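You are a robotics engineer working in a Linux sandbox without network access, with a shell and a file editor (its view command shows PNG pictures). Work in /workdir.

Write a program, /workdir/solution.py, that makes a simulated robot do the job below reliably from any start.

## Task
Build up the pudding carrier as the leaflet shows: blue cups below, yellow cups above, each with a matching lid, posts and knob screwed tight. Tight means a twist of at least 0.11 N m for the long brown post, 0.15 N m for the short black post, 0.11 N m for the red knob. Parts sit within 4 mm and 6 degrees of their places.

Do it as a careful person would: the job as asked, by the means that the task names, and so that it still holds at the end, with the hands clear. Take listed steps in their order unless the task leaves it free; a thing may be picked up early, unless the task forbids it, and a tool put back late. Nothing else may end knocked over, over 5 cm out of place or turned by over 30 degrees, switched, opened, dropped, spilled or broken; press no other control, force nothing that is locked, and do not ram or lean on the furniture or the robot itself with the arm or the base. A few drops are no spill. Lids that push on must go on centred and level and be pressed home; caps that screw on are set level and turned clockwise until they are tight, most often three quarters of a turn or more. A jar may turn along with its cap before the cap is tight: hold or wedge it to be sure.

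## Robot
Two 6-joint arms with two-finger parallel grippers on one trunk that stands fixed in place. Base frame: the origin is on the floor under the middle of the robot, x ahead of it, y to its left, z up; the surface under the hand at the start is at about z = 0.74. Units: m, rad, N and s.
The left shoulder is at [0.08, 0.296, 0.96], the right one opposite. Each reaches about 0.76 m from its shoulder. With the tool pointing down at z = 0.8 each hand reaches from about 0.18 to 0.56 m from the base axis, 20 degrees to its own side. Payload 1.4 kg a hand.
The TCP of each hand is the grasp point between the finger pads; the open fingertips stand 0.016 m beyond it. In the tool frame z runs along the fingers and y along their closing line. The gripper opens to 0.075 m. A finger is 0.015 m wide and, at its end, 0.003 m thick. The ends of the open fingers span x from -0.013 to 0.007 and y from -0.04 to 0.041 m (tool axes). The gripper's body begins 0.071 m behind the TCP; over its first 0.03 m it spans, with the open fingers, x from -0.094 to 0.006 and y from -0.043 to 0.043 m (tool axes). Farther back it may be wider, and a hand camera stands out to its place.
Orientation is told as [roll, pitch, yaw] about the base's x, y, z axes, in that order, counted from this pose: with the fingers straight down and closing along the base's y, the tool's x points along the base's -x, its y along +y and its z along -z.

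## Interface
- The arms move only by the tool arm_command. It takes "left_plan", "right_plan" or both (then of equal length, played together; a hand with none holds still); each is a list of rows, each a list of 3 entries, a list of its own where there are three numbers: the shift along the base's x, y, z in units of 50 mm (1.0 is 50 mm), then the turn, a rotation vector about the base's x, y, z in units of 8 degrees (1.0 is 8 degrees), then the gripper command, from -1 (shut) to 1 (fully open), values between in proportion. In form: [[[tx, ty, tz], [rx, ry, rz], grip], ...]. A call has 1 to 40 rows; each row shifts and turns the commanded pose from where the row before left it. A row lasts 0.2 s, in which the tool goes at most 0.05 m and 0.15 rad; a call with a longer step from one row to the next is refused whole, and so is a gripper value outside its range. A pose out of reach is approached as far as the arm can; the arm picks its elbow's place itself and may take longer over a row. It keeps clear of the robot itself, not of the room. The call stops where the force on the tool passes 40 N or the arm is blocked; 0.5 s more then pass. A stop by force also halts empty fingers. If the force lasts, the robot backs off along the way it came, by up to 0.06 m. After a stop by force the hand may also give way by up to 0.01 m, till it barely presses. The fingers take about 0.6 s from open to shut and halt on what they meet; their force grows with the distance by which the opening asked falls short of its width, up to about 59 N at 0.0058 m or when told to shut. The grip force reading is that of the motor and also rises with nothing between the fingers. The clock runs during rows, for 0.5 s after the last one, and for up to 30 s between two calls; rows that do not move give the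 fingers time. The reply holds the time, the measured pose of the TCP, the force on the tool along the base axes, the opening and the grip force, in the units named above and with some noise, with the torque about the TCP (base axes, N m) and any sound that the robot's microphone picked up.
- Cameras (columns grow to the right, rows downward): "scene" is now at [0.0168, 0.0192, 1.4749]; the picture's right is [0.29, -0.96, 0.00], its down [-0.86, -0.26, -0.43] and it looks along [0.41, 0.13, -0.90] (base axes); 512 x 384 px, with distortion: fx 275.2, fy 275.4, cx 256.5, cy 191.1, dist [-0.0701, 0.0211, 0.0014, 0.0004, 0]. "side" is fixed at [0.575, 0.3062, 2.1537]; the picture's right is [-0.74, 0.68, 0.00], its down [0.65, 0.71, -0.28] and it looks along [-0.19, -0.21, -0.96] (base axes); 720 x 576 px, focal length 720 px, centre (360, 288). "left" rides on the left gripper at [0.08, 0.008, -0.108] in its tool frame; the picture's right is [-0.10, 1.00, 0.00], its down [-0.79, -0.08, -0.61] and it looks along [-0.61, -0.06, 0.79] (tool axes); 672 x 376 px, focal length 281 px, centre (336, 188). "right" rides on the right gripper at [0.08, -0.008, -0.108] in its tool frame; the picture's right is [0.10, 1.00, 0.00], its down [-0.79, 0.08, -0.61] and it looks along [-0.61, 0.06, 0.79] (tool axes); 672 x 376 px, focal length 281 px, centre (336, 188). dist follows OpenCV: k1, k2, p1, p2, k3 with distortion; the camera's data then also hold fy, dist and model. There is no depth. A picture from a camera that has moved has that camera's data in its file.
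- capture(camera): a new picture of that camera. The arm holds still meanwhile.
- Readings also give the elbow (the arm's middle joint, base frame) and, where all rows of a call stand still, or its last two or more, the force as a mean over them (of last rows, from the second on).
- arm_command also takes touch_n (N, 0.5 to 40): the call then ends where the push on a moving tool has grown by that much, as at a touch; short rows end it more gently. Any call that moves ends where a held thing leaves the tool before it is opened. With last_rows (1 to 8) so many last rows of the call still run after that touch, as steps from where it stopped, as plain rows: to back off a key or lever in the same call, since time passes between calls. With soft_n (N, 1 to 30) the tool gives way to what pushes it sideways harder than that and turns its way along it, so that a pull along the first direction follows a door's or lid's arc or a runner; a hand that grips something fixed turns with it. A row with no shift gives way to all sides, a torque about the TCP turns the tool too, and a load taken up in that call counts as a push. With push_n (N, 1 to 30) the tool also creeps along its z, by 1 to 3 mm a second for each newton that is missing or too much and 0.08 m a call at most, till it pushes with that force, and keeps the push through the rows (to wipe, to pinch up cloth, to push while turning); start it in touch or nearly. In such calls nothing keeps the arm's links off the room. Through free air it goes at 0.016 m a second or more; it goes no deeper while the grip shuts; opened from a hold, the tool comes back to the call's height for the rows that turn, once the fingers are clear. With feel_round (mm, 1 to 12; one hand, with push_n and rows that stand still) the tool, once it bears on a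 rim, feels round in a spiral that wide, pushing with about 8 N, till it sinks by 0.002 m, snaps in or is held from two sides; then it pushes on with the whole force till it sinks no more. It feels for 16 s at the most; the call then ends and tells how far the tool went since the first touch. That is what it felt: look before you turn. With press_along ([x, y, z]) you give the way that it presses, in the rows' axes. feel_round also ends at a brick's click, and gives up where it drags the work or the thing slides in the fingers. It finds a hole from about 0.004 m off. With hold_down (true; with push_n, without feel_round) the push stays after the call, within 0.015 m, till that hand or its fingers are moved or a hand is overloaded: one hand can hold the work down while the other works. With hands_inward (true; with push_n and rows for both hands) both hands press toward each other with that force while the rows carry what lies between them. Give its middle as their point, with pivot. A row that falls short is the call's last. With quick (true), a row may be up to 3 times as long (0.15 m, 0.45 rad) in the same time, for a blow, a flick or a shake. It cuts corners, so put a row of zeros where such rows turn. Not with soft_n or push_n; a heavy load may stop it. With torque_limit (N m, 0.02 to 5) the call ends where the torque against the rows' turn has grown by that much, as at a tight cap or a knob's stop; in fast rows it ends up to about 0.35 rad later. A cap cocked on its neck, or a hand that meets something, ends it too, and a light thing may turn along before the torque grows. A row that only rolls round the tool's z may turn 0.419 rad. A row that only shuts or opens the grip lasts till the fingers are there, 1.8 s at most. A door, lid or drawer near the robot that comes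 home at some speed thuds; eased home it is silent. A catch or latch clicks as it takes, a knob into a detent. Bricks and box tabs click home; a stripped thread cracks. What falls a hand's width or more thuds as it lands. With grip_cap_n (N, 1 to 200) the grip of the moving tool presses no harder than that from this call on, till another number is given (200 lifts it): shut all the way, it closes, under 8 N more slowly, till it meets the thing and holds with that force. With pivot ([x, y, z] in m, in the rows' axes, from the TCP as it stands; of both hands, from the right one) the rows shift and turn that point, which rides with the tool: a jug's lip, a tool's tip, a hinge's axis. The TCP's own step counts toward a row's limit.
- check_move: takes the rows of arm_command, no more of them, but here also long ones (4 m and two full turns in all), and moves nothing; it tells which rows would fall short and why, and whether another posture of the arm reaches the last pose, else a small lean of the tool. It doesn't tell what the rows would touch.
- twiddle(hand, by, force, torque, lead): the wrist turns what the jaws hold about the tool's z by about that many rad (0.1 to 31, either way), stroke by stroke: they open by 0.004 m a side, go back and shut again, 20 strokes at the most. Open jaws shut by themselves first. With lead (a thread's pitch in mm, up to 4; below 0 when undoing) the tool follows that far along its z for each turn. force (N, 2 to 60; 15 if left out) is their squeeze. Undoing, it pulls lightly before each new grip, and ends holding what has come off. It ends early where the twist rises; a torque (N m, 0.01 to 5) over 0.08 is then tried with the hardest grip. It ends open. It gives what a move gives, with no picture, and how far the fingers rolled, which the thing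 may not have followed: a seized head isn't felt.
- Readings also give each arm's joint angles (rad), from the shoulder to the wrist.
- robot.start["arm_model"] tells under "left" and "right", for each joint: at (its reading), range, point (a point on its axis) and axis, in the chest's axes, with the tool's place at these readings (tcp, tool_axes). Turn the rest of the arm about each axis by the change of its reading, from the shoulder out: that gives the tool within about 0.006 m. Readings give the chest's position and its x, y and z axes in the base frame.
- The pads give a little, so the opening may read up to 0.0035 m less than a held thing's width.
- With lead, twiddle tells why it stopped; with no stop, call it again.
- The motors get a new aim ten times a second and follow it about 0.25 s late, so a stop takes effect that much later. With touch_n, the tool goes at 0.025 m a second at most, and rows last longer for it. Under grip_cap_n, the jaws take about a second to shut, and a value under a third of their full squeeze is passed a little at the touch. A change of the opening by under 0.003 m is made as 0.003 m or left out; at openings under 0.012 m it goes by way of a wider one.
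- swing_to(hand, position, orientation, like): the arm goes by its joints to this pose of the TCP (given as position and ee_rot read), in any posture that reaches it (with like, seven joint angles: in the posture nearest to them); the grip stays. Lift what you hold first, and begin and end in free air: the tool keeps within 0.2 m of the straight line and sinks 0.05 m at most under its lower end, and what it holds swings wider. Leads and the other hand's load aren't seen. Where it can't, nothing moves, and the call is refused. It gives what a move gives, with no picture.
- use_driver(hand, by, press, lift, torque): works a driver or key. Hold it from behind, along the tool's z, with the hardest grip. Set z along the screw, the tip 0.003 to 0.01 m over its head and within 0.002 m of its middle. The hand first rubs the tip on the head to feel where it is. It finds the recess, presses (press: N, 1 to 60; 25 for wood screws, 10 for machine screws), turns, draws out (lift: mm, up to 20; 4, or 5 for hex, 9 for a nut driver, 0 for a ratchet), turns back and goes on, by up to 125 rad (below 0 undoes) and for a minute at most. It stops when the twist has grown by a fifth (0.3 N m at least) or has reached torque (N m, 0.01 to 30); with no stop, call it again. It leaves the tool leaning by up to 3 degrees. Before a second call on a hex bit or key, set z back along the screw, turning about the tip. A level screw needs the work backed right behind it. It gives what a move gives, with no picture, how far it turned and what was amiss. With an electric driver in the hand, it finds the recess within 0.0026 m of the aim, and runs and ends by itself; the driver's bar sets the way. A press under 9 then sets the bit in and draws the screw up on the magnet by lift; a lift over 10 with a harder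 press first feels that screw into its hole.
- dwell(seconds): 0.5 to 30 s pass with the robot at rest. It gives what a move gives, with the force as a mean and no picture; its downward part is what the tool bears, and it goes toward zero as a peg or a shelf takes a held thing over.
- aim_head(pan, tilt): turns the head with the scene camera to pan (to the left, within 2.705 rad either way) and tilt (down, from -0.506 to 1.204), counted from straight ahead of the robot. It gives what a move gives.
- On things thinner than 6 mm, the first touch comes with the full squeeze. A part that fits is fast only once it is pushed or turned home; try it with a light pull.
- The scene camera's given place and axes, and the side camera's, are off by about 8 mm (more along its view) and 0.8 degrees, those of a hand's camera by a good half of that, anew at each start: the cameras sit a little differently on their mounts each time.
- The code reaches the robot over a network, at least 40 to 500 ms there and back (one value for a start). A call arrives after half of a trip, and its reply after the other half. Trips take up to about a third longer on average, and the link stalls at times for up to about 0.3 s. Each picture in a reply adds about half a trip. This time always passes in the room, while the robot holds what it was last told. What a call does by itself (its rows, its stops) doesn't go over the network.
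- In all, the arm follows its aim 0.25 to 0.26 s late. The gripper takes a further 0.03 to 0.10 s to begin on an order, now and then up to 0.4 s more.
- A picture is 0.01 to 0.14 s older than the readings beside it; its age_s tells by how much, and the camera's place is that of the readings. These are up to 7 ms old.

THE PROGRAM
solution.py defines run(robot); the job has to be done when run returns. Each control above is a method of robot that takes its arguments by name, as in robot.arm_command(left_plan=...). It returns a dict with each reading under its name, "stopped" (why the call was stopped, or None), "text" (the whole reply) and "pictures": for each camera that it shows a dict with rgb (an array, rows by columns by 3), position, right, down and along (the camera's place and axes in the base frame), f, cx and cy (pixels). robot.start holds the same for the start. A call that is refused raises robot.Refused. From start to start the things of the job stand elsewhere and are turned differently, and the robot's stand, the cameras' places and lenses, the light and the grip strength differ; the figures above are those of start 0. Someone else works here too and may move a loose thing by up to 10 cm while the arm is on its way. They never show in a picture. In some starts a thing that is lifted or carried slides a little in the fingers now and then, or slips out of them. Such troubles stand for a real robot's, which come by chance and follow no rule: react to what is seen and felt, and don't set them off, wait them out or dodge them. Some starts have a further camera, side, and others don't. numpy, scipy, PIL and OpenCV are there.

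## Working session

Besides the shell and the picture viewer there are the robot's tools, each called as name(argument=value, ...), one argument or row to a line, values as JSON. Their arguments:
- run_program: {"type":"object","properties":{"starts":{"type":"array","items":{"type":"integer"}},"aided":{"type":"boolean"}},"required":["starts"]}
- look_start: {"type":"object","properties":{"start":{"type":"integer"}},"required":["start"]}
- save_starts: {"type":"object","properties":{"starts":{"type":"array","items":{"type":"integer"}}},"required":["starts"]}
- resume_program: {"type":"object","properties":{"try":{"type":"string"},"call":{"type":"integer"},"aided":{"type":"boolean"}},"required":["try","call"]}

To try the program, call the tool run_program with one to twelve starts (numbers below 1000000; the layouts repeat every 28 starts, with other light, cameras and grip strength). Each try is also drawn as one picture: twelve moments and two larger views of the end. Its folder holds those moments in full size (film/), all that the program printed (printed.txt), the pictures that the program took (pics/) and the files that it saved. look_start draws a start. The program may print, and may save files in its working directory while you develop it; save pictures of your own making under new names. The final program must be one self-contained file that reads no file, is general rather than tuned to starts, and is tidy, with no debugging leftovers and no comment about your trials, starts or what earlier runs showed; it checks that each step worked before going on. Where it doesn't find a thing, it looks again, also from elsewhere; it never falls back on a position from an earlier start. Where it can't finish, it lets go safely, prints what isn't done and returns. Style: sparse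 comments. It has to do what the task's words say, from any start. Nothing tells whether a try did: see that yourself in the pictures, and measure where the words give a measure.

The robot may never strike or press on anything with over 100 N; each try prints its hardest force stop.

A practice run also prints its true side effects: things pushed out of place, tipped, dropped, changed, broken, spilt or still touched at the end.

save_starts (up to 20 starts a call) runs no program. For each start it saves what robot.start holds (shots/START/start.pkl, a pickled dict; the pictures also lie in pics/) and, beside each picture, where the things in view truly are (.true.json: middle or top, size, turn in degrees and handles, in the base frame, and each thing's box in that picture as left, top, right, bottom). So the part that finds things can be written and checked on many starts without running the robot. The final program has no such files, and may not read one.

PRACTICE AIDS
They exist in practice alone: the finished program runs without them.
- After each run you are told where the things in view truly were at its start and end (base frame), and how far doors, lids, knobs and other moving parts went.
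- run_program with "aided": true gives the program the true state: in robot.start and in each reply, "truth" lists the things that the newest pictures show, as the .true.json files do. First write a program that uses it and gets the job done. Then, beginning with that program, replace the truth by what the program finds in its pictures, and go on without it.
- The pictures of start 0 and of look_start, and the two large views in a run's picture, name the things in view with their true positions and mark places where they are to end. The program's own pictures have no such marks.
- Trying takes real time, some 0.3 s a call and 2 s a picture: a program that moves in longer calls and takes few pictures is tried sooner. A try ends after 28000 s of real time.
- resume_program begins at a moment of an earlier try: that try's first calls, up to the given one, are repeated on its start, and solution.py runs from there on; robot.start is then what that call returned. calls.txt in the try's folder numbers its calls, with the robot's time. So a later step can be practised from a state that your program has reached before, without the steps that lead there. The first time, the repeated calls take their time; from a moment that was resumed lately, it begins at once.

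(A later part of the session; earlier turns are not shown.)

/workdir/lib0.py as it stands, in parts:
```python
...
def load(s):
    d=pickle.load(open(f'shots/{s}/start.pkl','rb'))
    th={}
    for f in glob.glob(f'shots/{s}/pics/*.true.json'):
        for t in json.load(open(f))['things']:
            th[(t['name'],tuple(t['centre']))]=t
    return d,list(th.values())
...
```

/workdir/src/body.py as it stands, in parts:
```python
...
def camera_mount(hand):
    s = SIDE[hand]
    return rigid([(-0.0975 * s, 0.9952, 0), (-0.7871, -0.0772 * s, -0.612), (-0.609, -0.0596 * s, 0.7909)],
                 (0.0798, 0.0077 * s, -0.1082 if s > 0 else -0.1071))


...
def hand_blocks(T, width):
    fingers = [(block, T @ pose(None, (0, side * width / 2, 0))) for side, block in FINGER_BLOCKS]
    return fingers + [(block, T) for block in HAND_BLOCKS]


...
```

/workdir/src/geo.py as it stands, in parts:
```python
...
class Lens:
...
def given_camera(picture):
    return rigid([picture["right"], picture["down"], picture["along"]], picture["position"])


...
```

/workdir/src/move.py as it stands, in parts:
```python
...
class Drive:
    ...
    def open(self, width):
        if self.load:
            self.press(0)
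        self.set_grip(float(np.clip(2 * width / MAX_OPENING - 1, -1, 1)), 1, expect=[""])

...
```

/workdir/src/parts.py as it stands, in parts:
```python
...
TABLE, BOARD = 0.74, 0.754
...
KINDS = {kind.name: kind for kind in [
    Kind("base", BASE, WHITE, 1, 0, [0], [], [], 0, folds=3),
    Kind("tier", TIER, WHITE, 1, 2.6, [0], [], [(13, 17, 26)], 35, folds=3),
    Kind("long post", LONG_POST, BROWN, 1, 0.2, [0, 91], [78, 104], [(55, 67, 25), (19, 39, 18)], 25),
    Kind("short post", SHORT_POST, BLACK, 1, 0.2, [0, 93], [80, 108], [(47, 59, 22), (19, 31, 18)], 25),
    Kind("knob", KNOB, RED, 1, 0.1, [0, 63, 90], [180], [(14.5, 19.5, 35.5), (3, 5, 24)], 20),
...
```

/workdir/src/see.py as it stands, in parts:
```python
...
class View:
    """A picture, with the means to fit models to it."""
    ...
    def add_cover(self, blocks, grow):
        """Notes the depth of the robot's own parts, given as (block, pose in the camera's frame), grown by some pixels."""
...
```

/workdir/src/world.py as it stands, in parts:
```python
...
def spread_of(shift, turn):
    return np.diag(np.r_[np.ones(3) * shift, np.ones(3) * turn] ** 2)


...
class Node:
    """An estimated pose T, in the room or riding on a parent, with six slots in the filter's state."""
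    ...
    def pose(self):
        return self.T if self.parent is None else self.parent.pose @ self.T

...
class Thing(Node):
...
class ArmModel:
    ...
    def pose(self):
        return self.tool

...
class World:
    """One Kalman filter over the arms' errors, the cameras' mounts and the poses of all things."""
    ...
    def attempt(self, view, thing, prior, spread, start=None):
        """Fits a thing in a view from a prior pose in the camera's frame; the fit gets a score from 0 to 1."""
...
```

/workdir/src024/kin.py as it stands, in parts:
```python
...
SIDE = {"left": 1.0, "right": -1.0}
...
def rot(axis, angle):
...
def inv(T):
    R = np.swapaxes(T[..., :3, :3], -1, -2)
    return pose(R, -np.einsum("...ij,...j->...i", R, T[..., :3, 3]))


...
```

run_program(
  starts=[102,103,104,105,106,107,108,109,110,111,112,113],
  aided=false,
)

```text
start 102: the program ran to its end; ended at 1593 s after 904 calls; force stops 0; side effects: none; picture: runs/025_start102/film.png
truly, at the start (base frame, m): upper tier middle [0.519, -0.185, 0.764], turned -90.0 degrees; blue pudding cup middle [0.636, 0.125, 0.769], turned 171.0 degrees; blue cup lid middle [0.444, 0.417, 0.767], turned -175.0 degrees; blue pudding cup middle [0.638, 0.388, 0.768], turned -100.0 degrees; blue cup lid middle [0.446, 0.283, 0.767], turned 42.0 degrees; blue pudding cup middle [0.379, -0.114, 0.775], turned 6.0 degrees; blue cup lid middle [0.488, -0.321, 0.767], turned 160.0 degrees; yellow pudding cup middle [0.538, 0.327, 0.775], turned -60.0 degrees; yellow cup lid middle [0.313, 0.276, 0.767], turned 20.0 degrees; yellow pudding cup middle [0.552, 0.448, 0.769], turned -8.0 degrees; yellow cup lid middle [0.357, 0.395, 0.767], turned 95.0 degrees; yellow pudding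 cup middle [0.459, 0.2, 0.775], turned -90.0 degrees; yellow cup lid middle [0.379, -0.283, 0.767], turned 141.0 degrees; long brown post middle [0.332, 0.119, 0.767], turned 22.0 degrees; short black post middle [0.353, -0.188, 0.766], turned 29.0 degrees; red knob middle [0.339, -0.01, 0.767], turned -90.0 degrees
truly, at the end (base frame, m): upper tier middle [0.475, 0.072, 0.849], turned -114.0 degrees; blue pudding cup middle [0.428, 0.093, 0.788], turned 158.0 degrees; blue cup lid middle [0.482, 0.019, 0.816], turned 157.0 degrees; blue pudding cup middle [0.481, 0.019, 0.788], turned -70.0 degrees; blue cup lid middle [0.427, 0.093, 0.816], turned 22.0 degrees; blue cup lid middle [0.518, 0.104, 0.816], turned 129.0 degrees; yellow pudding cup middle [0.517, 0.103, 0.863], turned -19.0 degrees; yellow cup lid middle [0.425, 0.093, 0.891], turned 56.0 degrees; yellow pudding cup middle [0.425, 0.093, 0.863], turned -105.0 degrees; yellow cup lid middle [0.517, 0.103, 0.891], turned 151.0 degrees; yellow pudding cup middle [0.48, 0.019, 0.863], turned -44.0 degrees; yellow cup lid middle [0.481, 0.02, 0.891], turned -104.0 degrees; long brown post middle [0.476, 0.072, 0.819], turned 110.0 degrees; short black post middle [0.476, 0.072, 0.897], turned 180.0 degrees; red knob middle [0.476, 0.072, 0.936], turned -149.0 degrees; carrier base middle [0.476, 0.072, 0.766], turned -113.0 degrees
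Setback: the blue cup doesn't stay where it is
Setback: the left arm stopped: stopped in row 3 (left hand): the held thing left the tool; the commanded pose is now the measured one
Setback: the blue lid has slipped from the fingers
The pudding carrier is built.

start 103: the program ran to its end; ended at 1976 s after 944 calls; force stops 0; side effects: none; picture: runs/025_start103/film.png
truly, at the start (base frame, m): upper tier middle [0.525, -0.361, 0.764], turned -67.0 degrees; blue pudding cup middle [0.559, 0.1, 0.775], turned -90.0 degrees; blue cup lid middle [0.526, 0.299, 0.767], turned -29.0 degrees; blue pudding cup middle [0.431, 0.191, 0.775], turned -149.0 degrees; blue cup lid middle [0.325, 0.102, 0.767], turned -17.0 degrees; blue pudding cup middle [0.359, -0.2, 0.775], turned -90.0 degrees; blue cup lid middle [0.363, -0.276, 0.767], turned 4.0 degrees; yellow pudding cup middle [0.659, 0.206, 0.767], turned -96.0 degrees; yellow cup lid middle [0.325, 0.235, 0.767], turned 50.0 degrees; yellow pudding cup middle [0.611, 0.316, 0.775], turned -101.0 degrees; yellow cup lid middle [0.357, 0.341, 0.762], turned 58.0 degrees; yellow pudding cup middle [0.332, 0.013, 0.775], turned -178.0 degrees; yellow cup lid middle [0.317, -0.354, 0.767], turned 170.0 degrees; long brown post middle [0.345, -0.101, 0.767], turned 98.0 degrees; short black post middle [0.47, 0.108, 0.766], turned 93.0 degrees; red knob middle [0.278, -0.171, 0.756], turned -80.0 degrees
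truly, at the end (base frame, m): upper tier middle [0.474, -0.048, 0.849], turned -96.0 degrees; blue pudding cup middle [0.42, -0.045, 0.788], turned -49.0 degrees; blue cup lid middle [0.506, -0.006, 0.816], turned 26.0 degrees; blue pudding cup middle [0.506, -0.005, 0.788], turned 166.0 degrees; blue cup lid middle [0.421, -0.044, 0.816], turned -105.0 degrees; blue pudding cup middle [0.497, -0.096, 0.788], turned -137.0 degrees; blue cup lid middle [0.497, -0.095, 0.816], turned 122.0 degrees; yellow pudding cup middle [0.421, -0.043, 0.863], turned -129.0 degrees; yellow cup lid middle [0.506, -0.007, 0.891], turned 28.0 degrees; yellow pudding cup middle [0.495, -0.098, 0.863], turned -111.0 degrees; yellow cup lid middle [0.42, -0.044, 0.891], turned -65.0 degrees; yellow pudding cup middle [0.506, -0.006, 0.863], turned -111.0 degrees; yellow cup lid middle [0.494, -0.097, 0.891], turned -104.0 degrees; long brown post middle [0.474, -0.049, 0.819], turned -159.0 degrees; short black post middle [0.474, -0.049, 0.897], turned 135.0 degrees; red knob middle [0.474, -0.049, 0.936], turned 32.0 degrees
Setback: the left arm stopped: stopped in row 8 (left hand): the held thing left the tool; the commanded pose is now the measured one
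Setback: the right arm stopped: stopped in row 12 (right hand): the held thing left the tool; the commanded pose is now the measured one
The pudding carrier is built.

start 104: the program ran to its end; ended at 1783 s after 1044 calls; force stops 0; side effects: none; picture: runs/025_start104/film.png
truly, at the start (base frame, m): upper tier middle [0.523, -0.373, 0.764], turned -20.0 degrees; blue pudding cup middle [0.609, 0.049, 0.775], turned 154.0 degrees; blue cup lid middle [0.387, 0.145, 0.767], turned -89.0 degrees; blue pudding cup middle [0.502, 0.051, 0.775], turned 175.0 degrees; blue cup lid middle [0.43, 0.034, 0.767], turned -85.0 degrees; blue pudding cup middle [0.327, -0.233, 0.775], turned -50.0 degrees; blue cup lid middle [0.359, -0.337, 0.767], turned -90.0 degrees; yellow pudding cup middle [0.546, 0.155, 0.775], turned 17.0 degrees; yellow cup lid middle [0.301, 0.143, 0.767], turned 176.0 degrees; yellow pudding cup middle [0.605, 0.298, 0.769], turned 51.0 degrees; yellow cup lid middle [0.417, 0.247, 0.767], turned -38.0 degrees; yellow pudding cup middle [0.332, -0.09, 0.775], turned 68.0 degrees; yellow cup lid middle [0.332, -0.461, 0.767], turned 156.0 degrees; long brown post middle [0.341, -0.002, 0.767], turned 63.0 degrees; short black post middle [0.283, -0.347, 0.758], turned 132.0 degrees; red knob middle [0.5, -0.222, 0.767], turned 12.0 degrees
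truly, at the end (base frame, m): upper tier middle [0.479, -0.1, 0.849], turned -91.0 degrees; blue pudding cup middle [0.506, -0.146, 0.788], turned -146.0 degrees; blue cup lid middle [0.507, -0.145, 0.816], turned -114.0 degrees; blue pudding cup middle [0.505, -0.054, 0.788], turned -175.0 degrees; blue cup lid middle [0.506, -0.054, 0.816], turned -24.0 degrees; blue pudding cup middle [0.425, -0.098, 0.788], turned 91.0 degrees; blue cup lid middle [0.425, -0.098, 0.816], turned -39.0 degrees; yellow pudding cup middle [0.507, -0.054, 0.863], turned 45.0 degrees; yellow cup lid middle [0.508, -0.147, 0.891], turned 150.0 degrees; yellow pudding cup middle [0.426, -0.1, 0.863], turned -55.0 degrees; yellow cup lid middle [0.428, -0.1, 0.891], turned 6.0 degrees; yellow pudding cup middle [0.507, -0.146, 0.863], turned -63.0 degrees; yellow cup lid middle [0.507, -0.052, 0.891], turned 125.0 degrees; long brown post middle [0.479, -0.1, 0.819], turned -132.0 degrees; short black post middle [0.479, -0.1, 0.897], turned -116.0 degrees; red knob middle [0.479, -0.1, 0.936], turned -25.0 degrees
Setback: no blue cup is to be seen
The pudding carrier is built.

start 105: the program ran to its end; ended at 1520 s after 852 calls; force stops 0; side effects: none; picture: runs/025_start105/film.png
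truly, at the start (base frame, m): upper tier middle [0.536, -0.213, 0.764], turned -15.0 degrees; blue pudding cup middle [0.559, 0.2, 0.775], turned -90.0 degrees; blue cup lid middle [0.398, 0.405, 0.767], turned -121.0 degrees; blue pudding cup middle [0.393, 0.295, 0.775], turned 85.0 degrees; blue cup lid middle [0.379, 0.212, 0.767], turned 92.0 degrees; blue pudding cup middle [0.302, -0.098, 0.775], turned -59.0 degrees; blue cup lid middle [0.359, -0.187, 0.767], turned -90.0 degrees; yellow pudding cup middle [0.637, 0.422, 0.769], turned -84.0 degrees; yellow cup lid middle [0.302, 0.283, 0.767], turned 22.0 degrees; yellow pudding cup middle [0.609, 0.301, 0.775], turned 18.0 degrees; yellow cup lid middle [0.315, 0.401, 0.767], turned -170.0 degrees; yellow pudding cup middle [0.479, 0.245, 0.775], turned -171.0 degrees; yellow cup lid middle [0.352, -0.314, 0.767], turned 129.0 degrees; long brown post middle [0.334, 0.137, 0.767], turned -146.0 degrees; short black post middle [0.612, 0.135, 0.764], turned -51.0 degrees; red knob middle [0.3, 0.016, 0.767], turned 48.0 degrees
truly, at the end (base frame, m): upper tier middle [0.477, 0.053, 0.849], turned 27.0 degrees; blue pudding cup middle [0.424, 0.055, 0.788], turned -49.0 degrees; blue cup lid middle [0.506, 0.096, 0.816], turned -100.0 degrees; blue pudding cup middle [0.506, 0.098, 0.788], turned 156.0 degrees; blue cup lid middle [0.423, 0.056, 0.816], turned 21.0 degrees; blue pudding cup middle [0.503, 0.004, 0.788], turned 47.0 degrees; blue cup lid middle [0.502, 0.004, 0.816], turned 21.0 degrees; yellow pudding cup middle [0.424, 0.054, 0.863], turned -118.0 degrees; yellow cup lid middle [0.425, 0.053, 0.891], turned -74.0 degrees; yellow pudding cup middle [0.5, 0.005, 0.863], turned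 29.0 degrees; yellow cup lid middle [0.507, 0.096, 0.891], turned 61.0 degrees; yellow pudding cup middle [0.506, 0.096, 0.863], turned -76.0 degrees; yellow cup lid middle [0.5, 0.005, 0.891], turned -150.0 degrees; long brown post middle [0.477, 0.053, 0.819], turned -106.0 degrees; short black post middle [0.477, 0.053, 0.897], turned 26.0 degrees; red knob middle [0.477, 0.053, 0.936], turned -28.0 degrees
The pudding carrier is built.

start 106: the program ran to its end; ended at 1710 s after 898 calls; force stops 0; side effects: none; picture: runs/025_start106/film.png
truly, at the start (base frame, m): upper tier middle [0.569, -0.335, 0.764], turned -90.0 degrees; blue pudding cup middle [0.567, 0.058, 0.775], turned 54.0 degrees; blue cup lid middle [0.495, 0.221, 0.767], turned 119.0 degrees; blue pudding cup middle [0.384, -0.071, 0.775], turned 57.0 degrees; blue cup lid middle [0.424, 0.044, 0.767], turned 125.0 degrees; blue pudding cup middle [0.409, -0.25, 0.775], turned -90.0 degrees; blue cup lid middle [0.375, -0.411, 0.767], turned 29.0 degrees; yellow pudding cup middle [0.609, 0.137, 0.775], turned -90.0 degrees; yellow cup lid middle [0.393, 0.187, 0.767], turned -34.0 degrees; yellow pudding cup middle [0.685, 0.232, 0.769], turned 76.0 degrees; yellow cup lid middle [0.386, 0.291, 0.762], turned -81.0 degrees; yellow pudding cup middle [0.71, -0.047, 0.767], turned -92.0 degrees; yellow cup lid middle [0.412, -0.492, 0.762], turned 82.0 degrees; long brown post middle [0.457, -0.315, 0.767], turned -11.0 degrees; short black post middle [0.495, 0.024, 0.766], turned -30.0 degrees; red knob middle [0.4, -0.185, 0.767], turned 137.0 degrees
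truly, at the end (base frame, m): upper tier middle [0.528, -0.1, 0.849], turned -86.0 degrees; blue pudding cup middle [0.474, -0.1, 0.788], turned 84.0 degrees; blue cup lid middle [0.555, -0.145, 0.816], turned 90.0 degrees; blue pudding cup middle [0.554, -0.055, 0.788], turned -28.0 degrees; blue cup lid middle [0.474, -0.101, 0.816], turned 81.0 degrees; blue pudding cup middle [0.555, -0.146, 0.788], turned 131.0 degrees; yellow pudding cup middle [0.553, -0.051, 0.863], turned -126.0 degrees; yellow cup lid middle [0.559, -0.144, 0.891], turned -81.0 degrees; yellow pudding cup middle [0.476, -0.104, 0.863], turned 29.0 degrees; yellow cup lid middle [0.477, -0.105, 0.891], turned 143.0 degrees; yellow pudding cup middle [0.558, -0.143, 0.863], turned 166.0 degrees; yellow cup lid middle [0.553, -0.05, 0.891], turned -159.0 degrees; long brown post middle [0.529, -0.1, 0.819], turned 169.0 degrees; short black post middle [0.529, -0.1, 0.897], turned 68.0 degrees; red knob middle [0.529, -0.1, 0.936], turned 103.0 degrees; ash pastry board middle [0.509, -0.1, 0.747], turned -90.0 degrees
Setback: the grip missed the long post
The pudding carrier is built.

start 107: the program ran to its end; ended at 1585 s after 860 calls; force stops 0; side effects: none; picture: runs/025_start107/film.png
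truly, at the start (base frame, m): upper tier middle [0.461, -0.246, 0.764], turned 83.0 degrees; blue pudding cup middle [0.553, 0.139, 0.775], turned 178.0 degrees; blue cup lid middle [0.384, 0.37, 0.767], turned -70.0 degrees; blue pudding cup middle [0.443, 0.246, 0.775], turned 3.0 degrees; blue cup lid middle [0.256, 0.085, 0.767], turned -153.0 degrees; blue pudding cup middle [0.31, -0.16, 0.775], turned -162.0 degrees; blue cup lid middle [0.309, -0.237, 0.767], turned -90.0 degrees; yellow pudding cup middle [0.563, 0.229, 0.775], turned 111.0 degrees; yellow cup lid middle [0.309, 0.237, 0.767], turned -90.0 degrees; yellow pudding cup middle [0.514, 0.34, 0.775], turned 26.0 degrees; yellow cup lid middle [0.283, 0.359, 0.767], turned 109.0 degrees; yellow pudding cup middle [0.408, 0.135, 0.775], turned 83.0 degrees; yellow cup lid middle [0.296, -0.319, 0.767], turned 22.0 degrees; long brown post middle [0.214, 0.187, 0.753], turned 176.0 degrees; short black post middle [0.552, 0.067, 0.765], turned 73.0 degrees; red knob middle [0.303, -0.462, 0.756], turned 32.0 degrees
truly, at the end (base frame, m): upper tier middle [0.429, 0.001, 0.849], turned 28.0 degrees; blue pudding cup middle [0.454, -0.046, 0.788], turned -148.0 degrees; blue cup lid middle [0.455, 0.047, 0.816], turned -45.0 degrees; blue pudding cup middle [0.376, 0.003, 0.788], turned -142.0 degrees; blue cup lid middle [0.454, -0.045, 0.816], turned 175.0 degrees; blue pudding cup middle [0.456, 0.047, 0.788], turned 122.0 degrees; blue cup lid middle [0.376, 0.004, 0.816], turned -31.0 degrees; yellow pudding cup middle [0.375, 0.003, 0.863], turned 25.0 degrees; yellow cup lid middle [0.456, 0.045, 0.891], turned -167.0 degrees; yellow pudding cup middle [0.453, -0.046, 0.863], turned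 -46.0 degrees; yellow cup lid middle [0.376, 0.003, 0.891], turned 143.0 degrees; yellow pudding cup middle [0.456, 0.046, 0.863], turned 67.0 degrees; yellow cup lid middle [0.454, -0.045, 0.891], turned 116.0 degrees; long brown post middle [0.428, 0.001, 0.819], turned -1.0 degrees; short black post middle [0.428, 0.001, 0.897], turned -60.0 degrees; red knob middle [0.428, 0.001, 0.936], turned -164.0 degrees
Setback: the grip missed the blue cup
The pudding carrier is built.

start 108: the program ran to its end; ended at 1811 s after 890 calls; force stops 0; side effects: none; picture: runs/025_start108/film.png
truly, at the start (base frame, m): upper tier middle [0.519, -0.185, 0.764], turned -90.0 degrees; blue pudding cup middle [0.635, 0.108, 0.769], turned -122.0 degrees; blue cup lid middle [0.437, 0.442, 0.762], turned -12.0 degrees; blue pudding cup middle [0.478, 0.272, 0.775], turned -85.0 degrees; blue cup lid middle [0.322, 0.178, 0.767], turned 99.0 degrees; blue pudding cup middle [0.32, -0.085, 0.775], turned -125.0 degrees; blue cup lid middle [0.37, -0.196, 0.767], turned 117.0 degrees; yellow pudding cup middle [0.59, 0.318, 0.775], turned 93.0 degrees; yellow cup lid middle [0.397, 0.291, 0.767], turned -128.0 degrees; yellow pudding cup middle [0.599, 0.447, 0.769], turned -75.0 degrees; yellow cup lid middle [0.326, 0.379, 0.767], turned -24.0 degrees; yellow pudding cup middle [0.594, 0.204, 0.775], turned -25.0 degrees; yellow cup lid middle [0.336, -0.314, 0.767], turned 56.0 degrees; long brown post middle [0.393, 0.189, 0.767], turned -162.0 degrees; short black post middle [0.358, 0.088, 0.766], turned 35.0 degrees; red knob middle [0.339, -0.01, 0.767], turned -90.0 degrees
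truly, at the end (base frame, m): upper tier middle [0.477, 0.052, 0.849], turned 28.0 degrees; blue pudding cup middle [0.424, 0.053, 0.788], turned -119.0 degrees; blue cup lid middle [0.425, 0.052, 0.816], turned -127.0 degrees; blue pudding cup middle [0.505, 0.097, 0.788], turned 37.0 degrees; blue cup lid middle [0.504, 0.006, 0.816], turned 43.0 degrees; blue pudding cup middle [0.504, 0.004, 0.788], turned 8.0 degrees; blue cup lid middle [0.506, 0.096, 0.816], turned 153.0 degrees; yellow pudding cup middle [0.424, 0.053, 0.863], turned 60.0 degrees; yellow cup lid middle [0.501, 0.004, 0.891], turned -71.0 degrees; yellow pudding cup middle [0.507, 0.097, 0.863], turned -139.0 degrees; yellow cup lid middle [0.507, 0.096, 0.891], turned 28.0 degrees; yellow pudding cup middle [0.501, 0.004, 0.863], turned -57.0 degrees; yellow cup lid middle [0.424, 0.053, 0.891], turned -171.0 degrees; long brown post middle [0.477, 0.052, 0.819], turned -160.0 degrees; short black post middle [0.477, 0.052, 0.897], turned 128.0 degrees; red knob middle [0.477, 0.052, 0.936], turned -165.0 degrees
Setback: the grip missed the blue cup
The pudding carrier is built.

start 109: the program ran to its end; ended at 1668 s after 839 calls; force stops 0; side effects: none; picture: runs/025_start109/film.png
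truly, at the start (base frame, m): upper tier middle [0.427, -0.218, 0.764], turned -116.0 degrees; blue pudding cup middle [0.508, 0.141, 0.775], turned -172.0 degrees; blue cup lid middle [0.337, 0.352, 0.767], turned -105.0 degrees; blue pudding cup middle [0.561, 0.006, 0.767], turned 92.0 degrees; blue cup lid middle [0.259, 0.15, 0.767], turned -90.0 degrees; blue pudding cup middle [0.24, -0.397, 0.769], turned -127.0 degrees; blue cup lid middle [0.259, -0.237, 0.767], turned -90.0 degrees; yellow pudding cup middle [0.503, 0.221, 0.775], turned 179.0 degrees; yellow cup lid middle [0.259, 0.237, 0.767], turned -90.0 degrees; yellow pudding cup middle [0.466, 0.351, 0.775], turned -58.0 degrees; yellow cup lid middle [0.238, 0.365, 0.767], turned 76.0 degrees; yellow pudding cup middle [0.181, -0.132, 0.769], turned -2.0 degrees; yellow cup lid middle [0.368, -0.391, 0.762], turned -11.0 degrees; long brown post middle [0.235, 0.085, 0.767], turned -90.0 degrees; short black post middle [0.239, 0.0, 0.792], turned -90.0 degrees; red knob middle [0.202, -0.049, 0.767], turned -105.0 degrees
truly, at the end (base frame, m): upper tier middle [0.38, 0.002, 0.849], turned 148.0 degrees; blue pudding cup middle [0.409, 0.048, 0.788], turned 136.0 degrees; blue cup lid middle [0.409, 0.047, 0.816], turned -142.0 degrees; blue pudding cup middle [0.407, -0.045, 0.788], turned -55.0 degrees; blue cup lid middle [0.407, -0.045, 0.816], turned -40.0 degrees; blue pudding cup middle [0.325, 0.005, 0.788], turned 59.0 degrees; blue cup lid middle [0.324, 0.005, 0.816], turned -30.0 degrees; yellow pudding cup middle [0.405, -0.046, 0.863], turned 41.0 degrees; yellow cup lid middle [0.405, -0.046, 0.891], turned 147.0 degrees; yellow pudding cup middle [0.408, 0.046, 0.863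], turned -125.0 degrees; yellow cup lid middle [0.408, 0.045, 0.891], turned 114.0 degrees; yellow pudding cup middle [0.327, 0.005, 0.863], turned 153.0 degrees; yellow cup lid middle [0.327, 0.006, 0.891], turned 122.0 degrees; long brown post middle [0.379, 0.002, 0.819], turned -160.0 degrees; short black post middle [0.379, 0.002, 0.897], turned -70.0 degrees; red knob middle [0.379, 0.002, 0.936], turned -125.0 degrees
The pudding carrier is built.

start 110: the program ran to its end; ended at 1674 s after 847 calls; force stops 0; side effects: none; picture: runs/025_start110/film.png
truly, at the start (base frame, m): upper tier middle [0.515, -0.168, 0.764], turned -170.0 degrees; blue pudding cup middle [0.531, 0.198, 0.775], turned -45.0 degrees; blue cup lid middle [0.487, 0.416, 0.767], turned -110.0 degrees; blue pudding cup middle [0.504, 0.322, 0.775], turned -153.0 degrees; blue cup lid middle [0.419, 0.196, 0.767], turned -135.0 degrees; blue pudding cup middle [0.323, -0.347, 0.769], turned -29.0 degrees; blue cup lid middle [0.303, -0.15, 0.767], turned -6.0 degrees; yellow pudding cup middle [0.606, 0.287, 0.775], turned -15.0 degrees; yellow cup lid middle [0.316, 0.302, 0.767], turned -43.0 degrees; yellow pudding cup middle [0.595, 0.397, 0.775], turned 128.0 degrees; yellow cup lid middle [0.356, 0.392, 0.767], turned 122.0 degrees; yellow pudding cup middle [0.636, 0.093, 0.769], turned -100.0 degrees; yellow cup lid middle [0.469, -0.34, 0.762], turned 37.0 degrees; long brown post middle [0.341, -0.058, 0.767], turned 35.0 degrees; short black post middle [0.287, 0.118, 0.759], turned -139.0 degrees; red knob middle [0.319, 0.048, 0.767], turned 122.0 degrees
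truly, at the end (base frame, m): upper tier middle [0.475, 0.06, 0.849], turned -98.0 degrees; blue pudding cup middle [0.496, 0.009, 0.788], turned -135.0 degrees; blue cup lid middle [0.508, 0.101, 0.816], turned 153.0 degrees; blue pudding cup middle [0.509, 0.101, 0.788], turned -89.0 degrees; blue cup lid middle [0.497, 0.009, 0.816], turned -61.0 degrees; blue pudding cup middle [0.424, 0.07, 0.788], turned 76.0 degrees; blue cup lid middle [0.424, 0.069, 0.816], turned 83.0 degrees; yellow pudding cup middle [0.497, 0.011, 0.863], turned -33.0 degrees; yellow cup lid middle [0.498, 0.012, 0.891], turned -18.0 degrees; yellow pudding cup middle [0.509, 0.102, 0.863], turned 99.0 degrees; yellow cup lid middle [0.509, 0.101, 0.891], turned 159.0 degrees; yellow pudding cup middle [0.423, 0.067, 0.863], turned -92.0 degrees; yellow cup lid middle [0.423, 0.068, 0.891], turned 179.0 degrees; long brown post middle [0.476, 0.06, 0.819], turned -112.0 degrees; short black post middle [0.476, 0.06, 0.897], turned -175.0 degrees; red knob middle [0.476, 0.06, 0.936], turned 175.0 degrees
The pudding carrier is built.

start 111: the program ran to its end; ended at 1588 s after 799 calls; force stops 0; side effects: none; picture: runs/025_start111/film.png
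truly, at the start (base frame, m): upper tier middle [0.469, -0.235, 0.764], turned -90.0 degrees; blue pudding cup middle [0.586, -0.008, 0.769], turned 119.0 degrees; blue cup lid middle [0.457, 0.315, 0.767], turned 174.0 degrees; blue pudding cup middle [0.409, 0.237, 0.775], turned -90.0 degrees; blue cup lid middle [0.309, 0.15, 0.767], turned -90.0 degrees; blue pudding cup middle [0.332, -0.162, 0.775], turned 105.0 degrees; blue cup lid middle [0.275, -0.243, 0.767], turned -162.0 degrees; yellow pudding cup middle [0.485, 0.176, 0.775], turned 86.0 degrees; yellow cup lid middle [0.309, 0.237, 0.767], turned -90.0 degrees; yellow pudding cup middle [0.543, 0.324, 0.775], turned -59.0 degrees; yellow cup lid middle [0.32, 0.361, 0.767], turned -80.0 degrees; yellow pudding cup middle [0.584, 0.21, 0.769], turned -115.0 degrees; yellow cup lid middle [0.307, -0.357, 0.767], turned -103.0 degrees; long brown post middle [0.404, 0.154, 0.767], turned -56.0 degrees; short black post middle [0.289, 0.0, 0.792], turned -90.0 degrees; red knob middle [0.293, -0.078, 0.767], turned 179.0 degrees
truly, at the end (base frame, m): upper tier middle [0.429, 0.001, 0.849], turned -89.0 degrees; blue pudding cup middle [0.375, 0.002, 0.788], turned 165.0 degrees; blue cup lid middle [0.457, -0.044, 0.816], turned -136.0 degrees; blue pudding cup middle [0.456, 0.047, 0.788], turned -45.0 degrees; blue cup lid middle [0.455, 0.047, 0.816], turned -1.0 degrees; blue pudding cup middle [0.456, -0.045, 0.788], turned 84.0 degrees; blue cup lid middle [0.376, 0.002, 0.816], turned -102.0 degrees; yellow pudding cup middle [0.455, -0.045, 0.863], turned 46.0 degrees; yellow cup lid middle [0.454, 0.046, 0.891], turned -149.0 degrees; yellow pudding cup middle [0.455, 0.047, 0.863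], turned 11.0 degrees; yellow cup lid middle [0.377, 0.0, 0.891], turned -90.0 degrees; yellow pudding cup middle [0.376, 0.0, 0.863], turned -148.0 degrees; yellow cup lid middle [0.456, -0.044, 0.891], turned 33.0 degrees; long brown post middle [0.429, 0.001, 0.819], turned 152.0 degrees; short black post middle [0.429, 0.001, 0.897], turned -160.0 degrees; red knob middle [0.429, 0.001, 0.936], turned 111.0 degrees
The pudding carrier is built.

start 112: the program ran to its end; ended at 1710 s after 957 calls; force stops 0; side effects: none; picture: runs/025_start112/film.png
truly, at the start (base frame, m): upper tier middle [0.457, -0.136, 0.764], turned -91.0 degrees; blue pudding cup middle [0.459, 0.25, 0.775], turned -90.0 degrees; blue cup lid middle [0.34, 0.452, 0.767], turned -143.0 degrees; blue pudding cup middle [0.359, 0.337, 0.775], turned -90.0 degrees; blue cup lid middle [0.529, 0.104, 0.763], turned 137.0 degrees; blue pudding cup middle [0.227, 0.008, 0.775], turned 8.0 degrees; blue cup lid middle [0.252, -0.07, 0.767], turned 91.0 degrees; yellow pudding cup middle [0.459, 0.337, 0.775], turned -90.0 degrees; yellow cup lid middle [0.249, 0.265, 0.767], turned -151.0 degrees; yellow pudding cup middle [0.475, 0.437, 0.775], turned 58.0 degrees; yellow cup lid middle [0.23, 0.449, 0.767], turned 139.0 degrees; yellow pudding cup middle [0.35, 0.259, 0.775], turned -56.0 degrees; yellow cup lid middle [0.28, -0.268, 0.767], turned 152.0 degrees; long brown post middle [0.236, 0.167, 0.767], turned 9.0 degrees; short black post middle [0.319, -0.168, 0.766], turned 94.0 degrees; red knob middle [0.334, -0.027, 0.767], turned 175.0 degrees
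truly, at the end (base frame, m): upper tier middle [0.378, 0.101, 0.849], turned -89.0 degrees; blue pudding cup middle [0.406, 0.054, 0.788], turned -125.0 degrees; blue cup lid middle [0.408, 0.146, 0.816], turned -163.0 degrees; blue pudding cup middle [0.407, 0.147, 0.788], turned -105.0 degrees; blue cup lid middle [0.406, 0.054, 0.816], turned 39.0 degrees; blue pudding cup middle [0.325, 0.102, 0.788], turned 158.0 degrees; blue cup lid middle [0.324, 0.102, 0.816], turned 3.0 degrees; yellow pudding cup middle [0.326, 0.099, 0.863], turned -124.0 degrees; yellow cup lid middle [0.326, 0.1, 0.891], turned 160.0 degrees; yellow pudding cup middle [0.405, 0.057, 0.863], turned 54.0 degrees; yellow cup lid middle [0.405, 0.058, 0.891], turned 165.0 degrees; yellow pudding cup middle [0.405, 0.149, 0.863], turned -100.0 degrees; yellow cup lid middle [0.406, 0.151, 0.891], turned 125.0 degrees; long brown post middle [0.379, 0.101, 0.819], turned -32.0 degrees; short black post middle [0.379, 0.101, 0.897], turned 119.0 degrees; red knob middle [0.379, 0.101, 0.936], turned 130.0 degrees
Setback: the left arm stopped: stopped in row 8 (left hand): the held thing left the tool; the commanded pose is now the measured one
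Setback: the right arm stopped: right hand out of reach, approached as far as the arm can
The pudding carrier is built.

start 113: the program ran to its end; ended at 2128 s after 911 calls; force stops 0; side effects: none; picture: runs/025_start113/film.png
truly, at the start (base frame, m): upper tier middle [0.576, -0.191, 0.764], turned 158.0 degrees; blue pudding cup middle [0.667, 0.029, 0.775], turned 176.0 degrees; blue cup lid middle [0.53, 0.404, 0.767], turned -47.0 degrees; blue pudding cup middle [0.494, 0.298, 0.775], turned 155.0 degrees; blue cup lid middle [0.409, 0.2, 0.767], turned -90.0 degrees; blue pudding cup middle [0.354, 0.022, 0.775], turned 38.0 degrees; blue cup lid middle [0.409, -0.187, 0.767], turned -90.0 degrees; yellow pudding cup middle [0.633, 0.338, 0.775], turned 178.0 degrees; yellow cup lid middle [0.409, 0.287, 0.767], turned -90.0 degrees; yellow pudding cup middle [0.664, 0.447, 0.769], turned 158.0 degrees; yellow cup lid middle [0.594, 0.212, 0.767], turned -81.0 degrees; yellow pudding cup middle [0.687, 0.236, 0.769], turned 135.0 degrees; yellow cup lid middle [0.355, -0.277, 0.767], turned -67.0 degrees; long brown post middle [0.686, 0.122, 0.753], turned 0.0 degrees; short black post middle [0.352, 0.111, 0.766], turned -13.0 degrees; red knob middle [0.426, -0.248, 0.767], turned 87.0 degrees
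truly, at the end (base frame, m): upper tier middle [0.528, 0.052, 0.849], turned 151.0 degrees; blue pudding cup middle [0.474, 0.053, 0.788], turned 170.0 degrees; blue cup lid middle [0.555, 0.097, 0.816], turned -83.0 degrees; blue pudding cup middle [0.554, 0.005, 0.788], turned -110.0 degrees; blue cup lid middle [0.473, 0.052, 0.816], turned -24.0 degrees; blue pudding cup middle [0.555, 0.098, 0.788], turned 87.0 degrees; blue cup lid middle [0.553, 0.006, 0.816], turned 4.0 degrees; yellow pudding cup middle [0.553, 0.099, 0.863], turned 156.0 degrees; yellow cup lid middle [0.554, 0.098, 0.891], turned -34.0 degrees; yellow pudding cup middle [0.554, 0.006, 0.863], turned 111.0 degrees; yellow cup lid middle [0.474, 0.048, 0.891], turned -98.0 degrees; yellow pudding cup middle [0.474, 0.049, 0.863], turned 109.0 degrees; yellow cup lid middle [0.553, 0.007, 0.891], turned -68.0 degrees; long brown post middle [0.528, 0.051, 0.819], turned 93.0 degrees; short black post middle [0.528, 0.051, 0.897], turned 94.0 degrees; red knob middle [0.528, 0.051, 0.936], turned 105.0 degrees
Setback: the long post can't be gripped where it lies
Setback: the yellow lid can't be gripped where it lies
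Setback: the yellow lid can't be gripped where it lies
Setback: the yellow lid can't be gripped where it lies
The pudding carrier is built.
```

View /workdir/runs/025_start102/film.png

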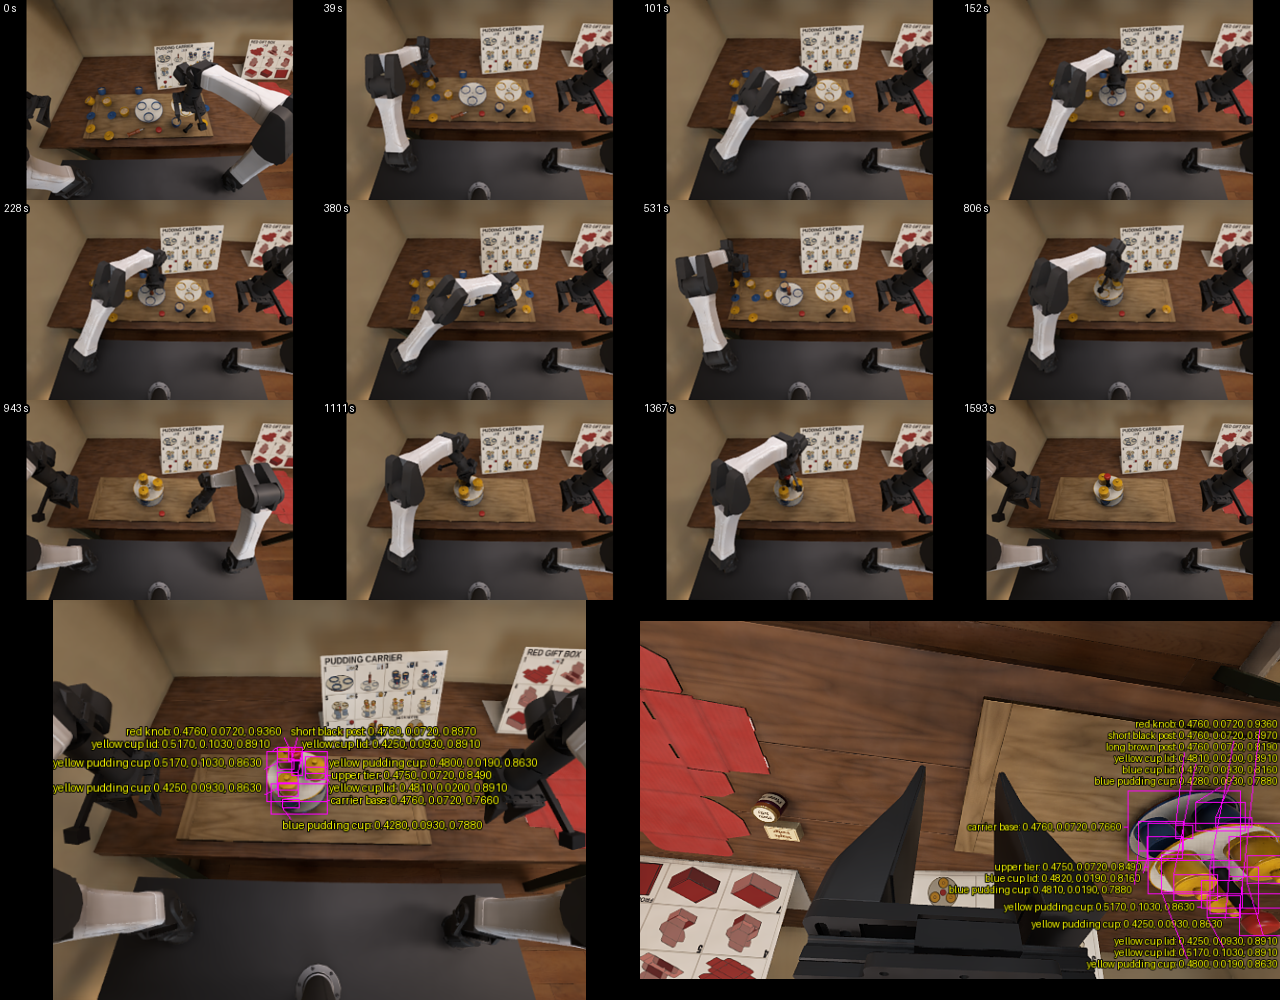

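```bash
cd /workdir; ls runs/025_start102 runs/025_start102/film; ls runs/025_start102/pics | head -8; ls runs/025_start102/pics | wc -l; cat runs/025_start102/pics/$(ls runs/025_start102/pics | grep json | sed -n 30p)
```

```text
runs/025_start102:
calls.txt
film
film.png
pics
printed.txt
solution.py

runs/025_start102/film:
00_0s.png
01_39s.png
02_101s.png
03_152s.png
04_228s.png
05_380s.png
06_531s.png
07_806s.png
08_943s.png
09_1111s.png
10_1367s.png
11_1593s.png
000_left.json
000_left.png
000_right.json
000_right.png
000_scene.json
000_scene.png
000_side.json
000_side.png
560
{"position": [0.3703, 0.1331, 0.8057], "right": [0.5315, 0.8309, 0.1646], "down": [-0.2711, -0.0172, 0.9624], "along": [0.8025, -0.5562, 0.2161], "f": 281.4, "cx": 336.0, "cy": 188.0, "age_s": 0.044}
```

```bash
cd /workdir && cat > t_by.py <<'EOF'
# base yaw over time from a run's saved pictures
import sys,glob,json; sys.path.insert(0,'src')
from world import *
run=sys.argv[1]; a,b=int(sys.argv[2]),int(sys.argv[3]); x,y=map(float,sys.argv[4:6])
lens={}; T=pose(None,(x,y,BOARD)); W=World()
calls=[l.split() for l in open('runs/%s/calls.txt'%run)]
caps=[c for c in calls if c[-1]=='capture']
for f in sorted(glob.glob('runs/%s/pics/*.json'%run)):
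    n,cam=f.split('/')[-1][:-5].split('_'); n=int(n)
    if not a<=n<=b or cam not in SIDE: continue
    p=json.load(open(f)); p['rgb']=cv2.imread(f[:-5]+'.png')[...,::-1]
    lens.setdefault(cam,Lens(p)); C=given_camera(p); v=View(p,lens[cam],Node(C,None))
    v.add_cover([(bl,inv(camera_mount(cam))@t) for bl,t in hand_blocks(np.eye(4),.04)[:10]],8)
    best=None
    for d in (0,-.3,.3):
        t=Thing(KINDS['base'],T@pose(rot(2,d)),None)
        fit=W.attempt(v,t,inv(C)@t.T,spread_of(.015,[.05,.05,.15]))
        if fit and (best is None or fit.score>best.score): best=fit
    if best and best.score>.6 and best.count>100:
        B=C@best.T; yaw=np.arctan2(B[1,0],B[0,0]); print(n,cam,'%.2f'%best.score,(B[:3,3]*1000).round(),'%.1f'%np.degrees(yaw)); T=pose(rot(2,yaw),T[:3,3])
EOF
ls runs/025_start102/pics | sed -n 60,70p; python t_by.py 025_start102 15 140 0.479 0.05
```

```text
074_left.png
075_right.json
075_right.png
079_left.json
079_left.png
080_right.json
080_right.png
085_left.json
085_left.png
090_left.json
090_left.png
15 left 0.79 [481.  50. 744.] -5.2
17 left 0.84 [489.  57. 754.] -4.4
20 left 0.81 [482.  45. 745.] -5.2
29 right 0.88 [477.  46. 752.] -1.7
31 right 0.88 [484.  51. 757.] -1.9
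33 right 0.82 [485.  44. 752.] -2.2
36 right 0.70 [478.  40. 750.] -1.8
38 right 0.89 [478.  45. 751.] -1.7
59 left 0.91 [480.  38. 749.] -6.2
61 left 0.91 [481.  37. 747.] -5.9
67 left 0.91 [479.  37. 748.] -6.0
71 left 0.81 [491.  59. 749.] -0.1
72 right 0.73 [479.  50. 759.] -1.2
74 left 0.77 [492.  58. 749.] -0.4
75 right 0.70 [479.  49. 759.] -1.2
80 right 0.69 [479.  49. 758.] -1.2
85 left 0.71 [492.  59. 746.] 0.1
90 left 0.77 [484.  69. 757.] -5.2
93 left 0.78 [484.  67. 756.] -5.2
99 left 0.80 [479.  46. 756.] -5.9
101 left 0.77 [484.  68. 756.] -5.5
108 left 0.81 [479.  46. 756.] -5.9
110 left 0.78 [484.  68. 756.] -5.5
118 left 0.81 [479.  47. 756.] -7.6
121 left 0.78 [485.  69. 756.] -7.2
127 left 0.80 [479.  51. 756.] -10.4
129 left 0.79 [484.  72. 756.] -10.0
135 left 0.79 [479.  53. 756.] -11.0
137 left 0.79 [484.  74. 755.] -10.7
```

```bash
cd /workdir && python t_by.py 025_start102 136 330 0.479 0.06; sed -n 86,260p runs/025_start102/calls.txt | awk '{printf "%s:%s%s ", $1,$2,($4=="capture"?"c":"")} END {print ""}'
```

```text
137 left 0.79 [484.  74. 755.] -10.7
143 left 0.77 [478.  56. 756.] -16.2
145 left 0.80 [483.  78. 756.] -15.7
153 left 0.75 [477.  60. 756.] -18.9
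155 left 0.81 [483.  81. 756.] -18.5
162 left 0.76 [477.  62. 756.] -22.7
164 left 0.81 [483.  84. 756.] -22.2
170 left 0.75 [477.  65. 756.] -25.5
172 left 0.81 [482.  86. 756.] -25.0
179 left 0.73 [481.  70. 755.] -28.4
181 left 0.80 [480.  89. 755.] -28.4
186 left 0.79 [480.  88. 755.] -28.5
188 left 0.86 [484.  76. 755.] -28.5
197 left 0.81 [484.  74. 755.] -28.4
199 left 0.81 [486.  82. 755.] -28.1
208 left 0.81 [484.  81. 755.] -28.5
211 left 0.81 [483.  74. 754.] -28.5
218 left 0.80 [484.  74. 755.] -28.3
251 right 0.78 [479.  61. 753.] -24.7
253 right 0.67 [481.  64. 752.] -25.3
255 right 0.69 [482.  65. 751.] -25.3
259 right 0.81 [482.  65. 752.] -25.2
272 left 0.93 [494.  64. 764.] -28.1
274 left 0.92 [494.  63. 768.] -28.6
277 left 0.87 [489.  68. 762.] -26.5
282 left 0.66 [504.  74. 770.] -30.3
289 left 0.71 [480.  85. 755.] -27.8
296 left 0.68 [480.  85. 754.] -27.7
86:172.3 87:173.2 88:173.3c 89:178.2 90:178.2c 91:179.1 92:179.9 93:180.7 94:182.7 95:191.2 96:192.2 97:192.3c 98:197.2 99:197.2c 100:198.1 101:200.1 102:209.4 103:210.4 104:210.5c 105:215.4 106:215.4c 107:216.3 108:218.3 109:228.1 110:229.0 111:229.1c 112:234.0 113:234.0c 114:234.9 115:238.1 116:247.4 117:248.4 118:248.5c 119:253.4 120:253.4c 121:254.3 122:255.1 123:255.9 124:257.9 125:266.5 126:267.5 127:267.6c 128:272.5 129:272.5c 130:273.4 131:274.2 132:276.2 133:287.3 134:288.2 135:288.3c 136:293.2 137:293.2c 138:294.1 139:296.2 140:306.4 141:307.4 142:307.4c 143:312.3 144:312.4c 145:313.4 146:314.1 147:316.1 148:322.8 149:323.8 150:323.9c 151:327.8 152:327.8c 153:328.7 154:332.1 155:333.2 156:334.1 157:334.2c 158:336.9 159:336.9c 160:337.8 161:338.6 162:339.7 163:340.7 164:346.2 165:347.1 166:348.1 167:348.2c 168:350.1 169:350.1c 170:351.0 171:351.8 172:352.6 173:353.7 174:354.7 175:355.9 176:356.9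 177:357.9 178:357.9c 179:359.8 180:359.9c 181:360.8 182:361.9 183:362.9 184:364.1 185:365.1 186:366.1 187:366.1c 188:367.9 189:377.4 190:378.3 191:378.4c 192:379.9 193:379.9c 194:382.2 195:390.4 196:393.8 197:394.5 198:394.6c 199:399.2 200:402.6 201:402.7c 202:404.1 203:404.2c 204:406.3 205:413.1 206:416.5 207:416.6c 208:421.3 209:424.7 210:424.8c 211:426.2 212:426.3c 213:428.6 214:450.4 215:454.2 216:454.3c 217:464.5 218:464.5c 219:466.0 220:466.1c 221:467.6 222:469.4 223:470.8 224:470.8c 225:473.4 226:473.5c 227:474.8 228:474.9c 229:476.2 230:477.2 231:478.2 232:479.9 233:480.0c 234:485.2 235:488.6 236:488.6c 237:490.1 238:490.1c 239:492.3 240:498.5 241:498.5c 242:503.1 243:503.2c 244:504.7 245:504.7c 246:506.4 247:507.1 248:508.9 249:510.1 250:510.1c 251:519.8 252:519.9c 253:521.2 254:521.3c 255:523.1 256:524.1 257:525.1 258:526.8 259:526.8c 260:531.1 
```

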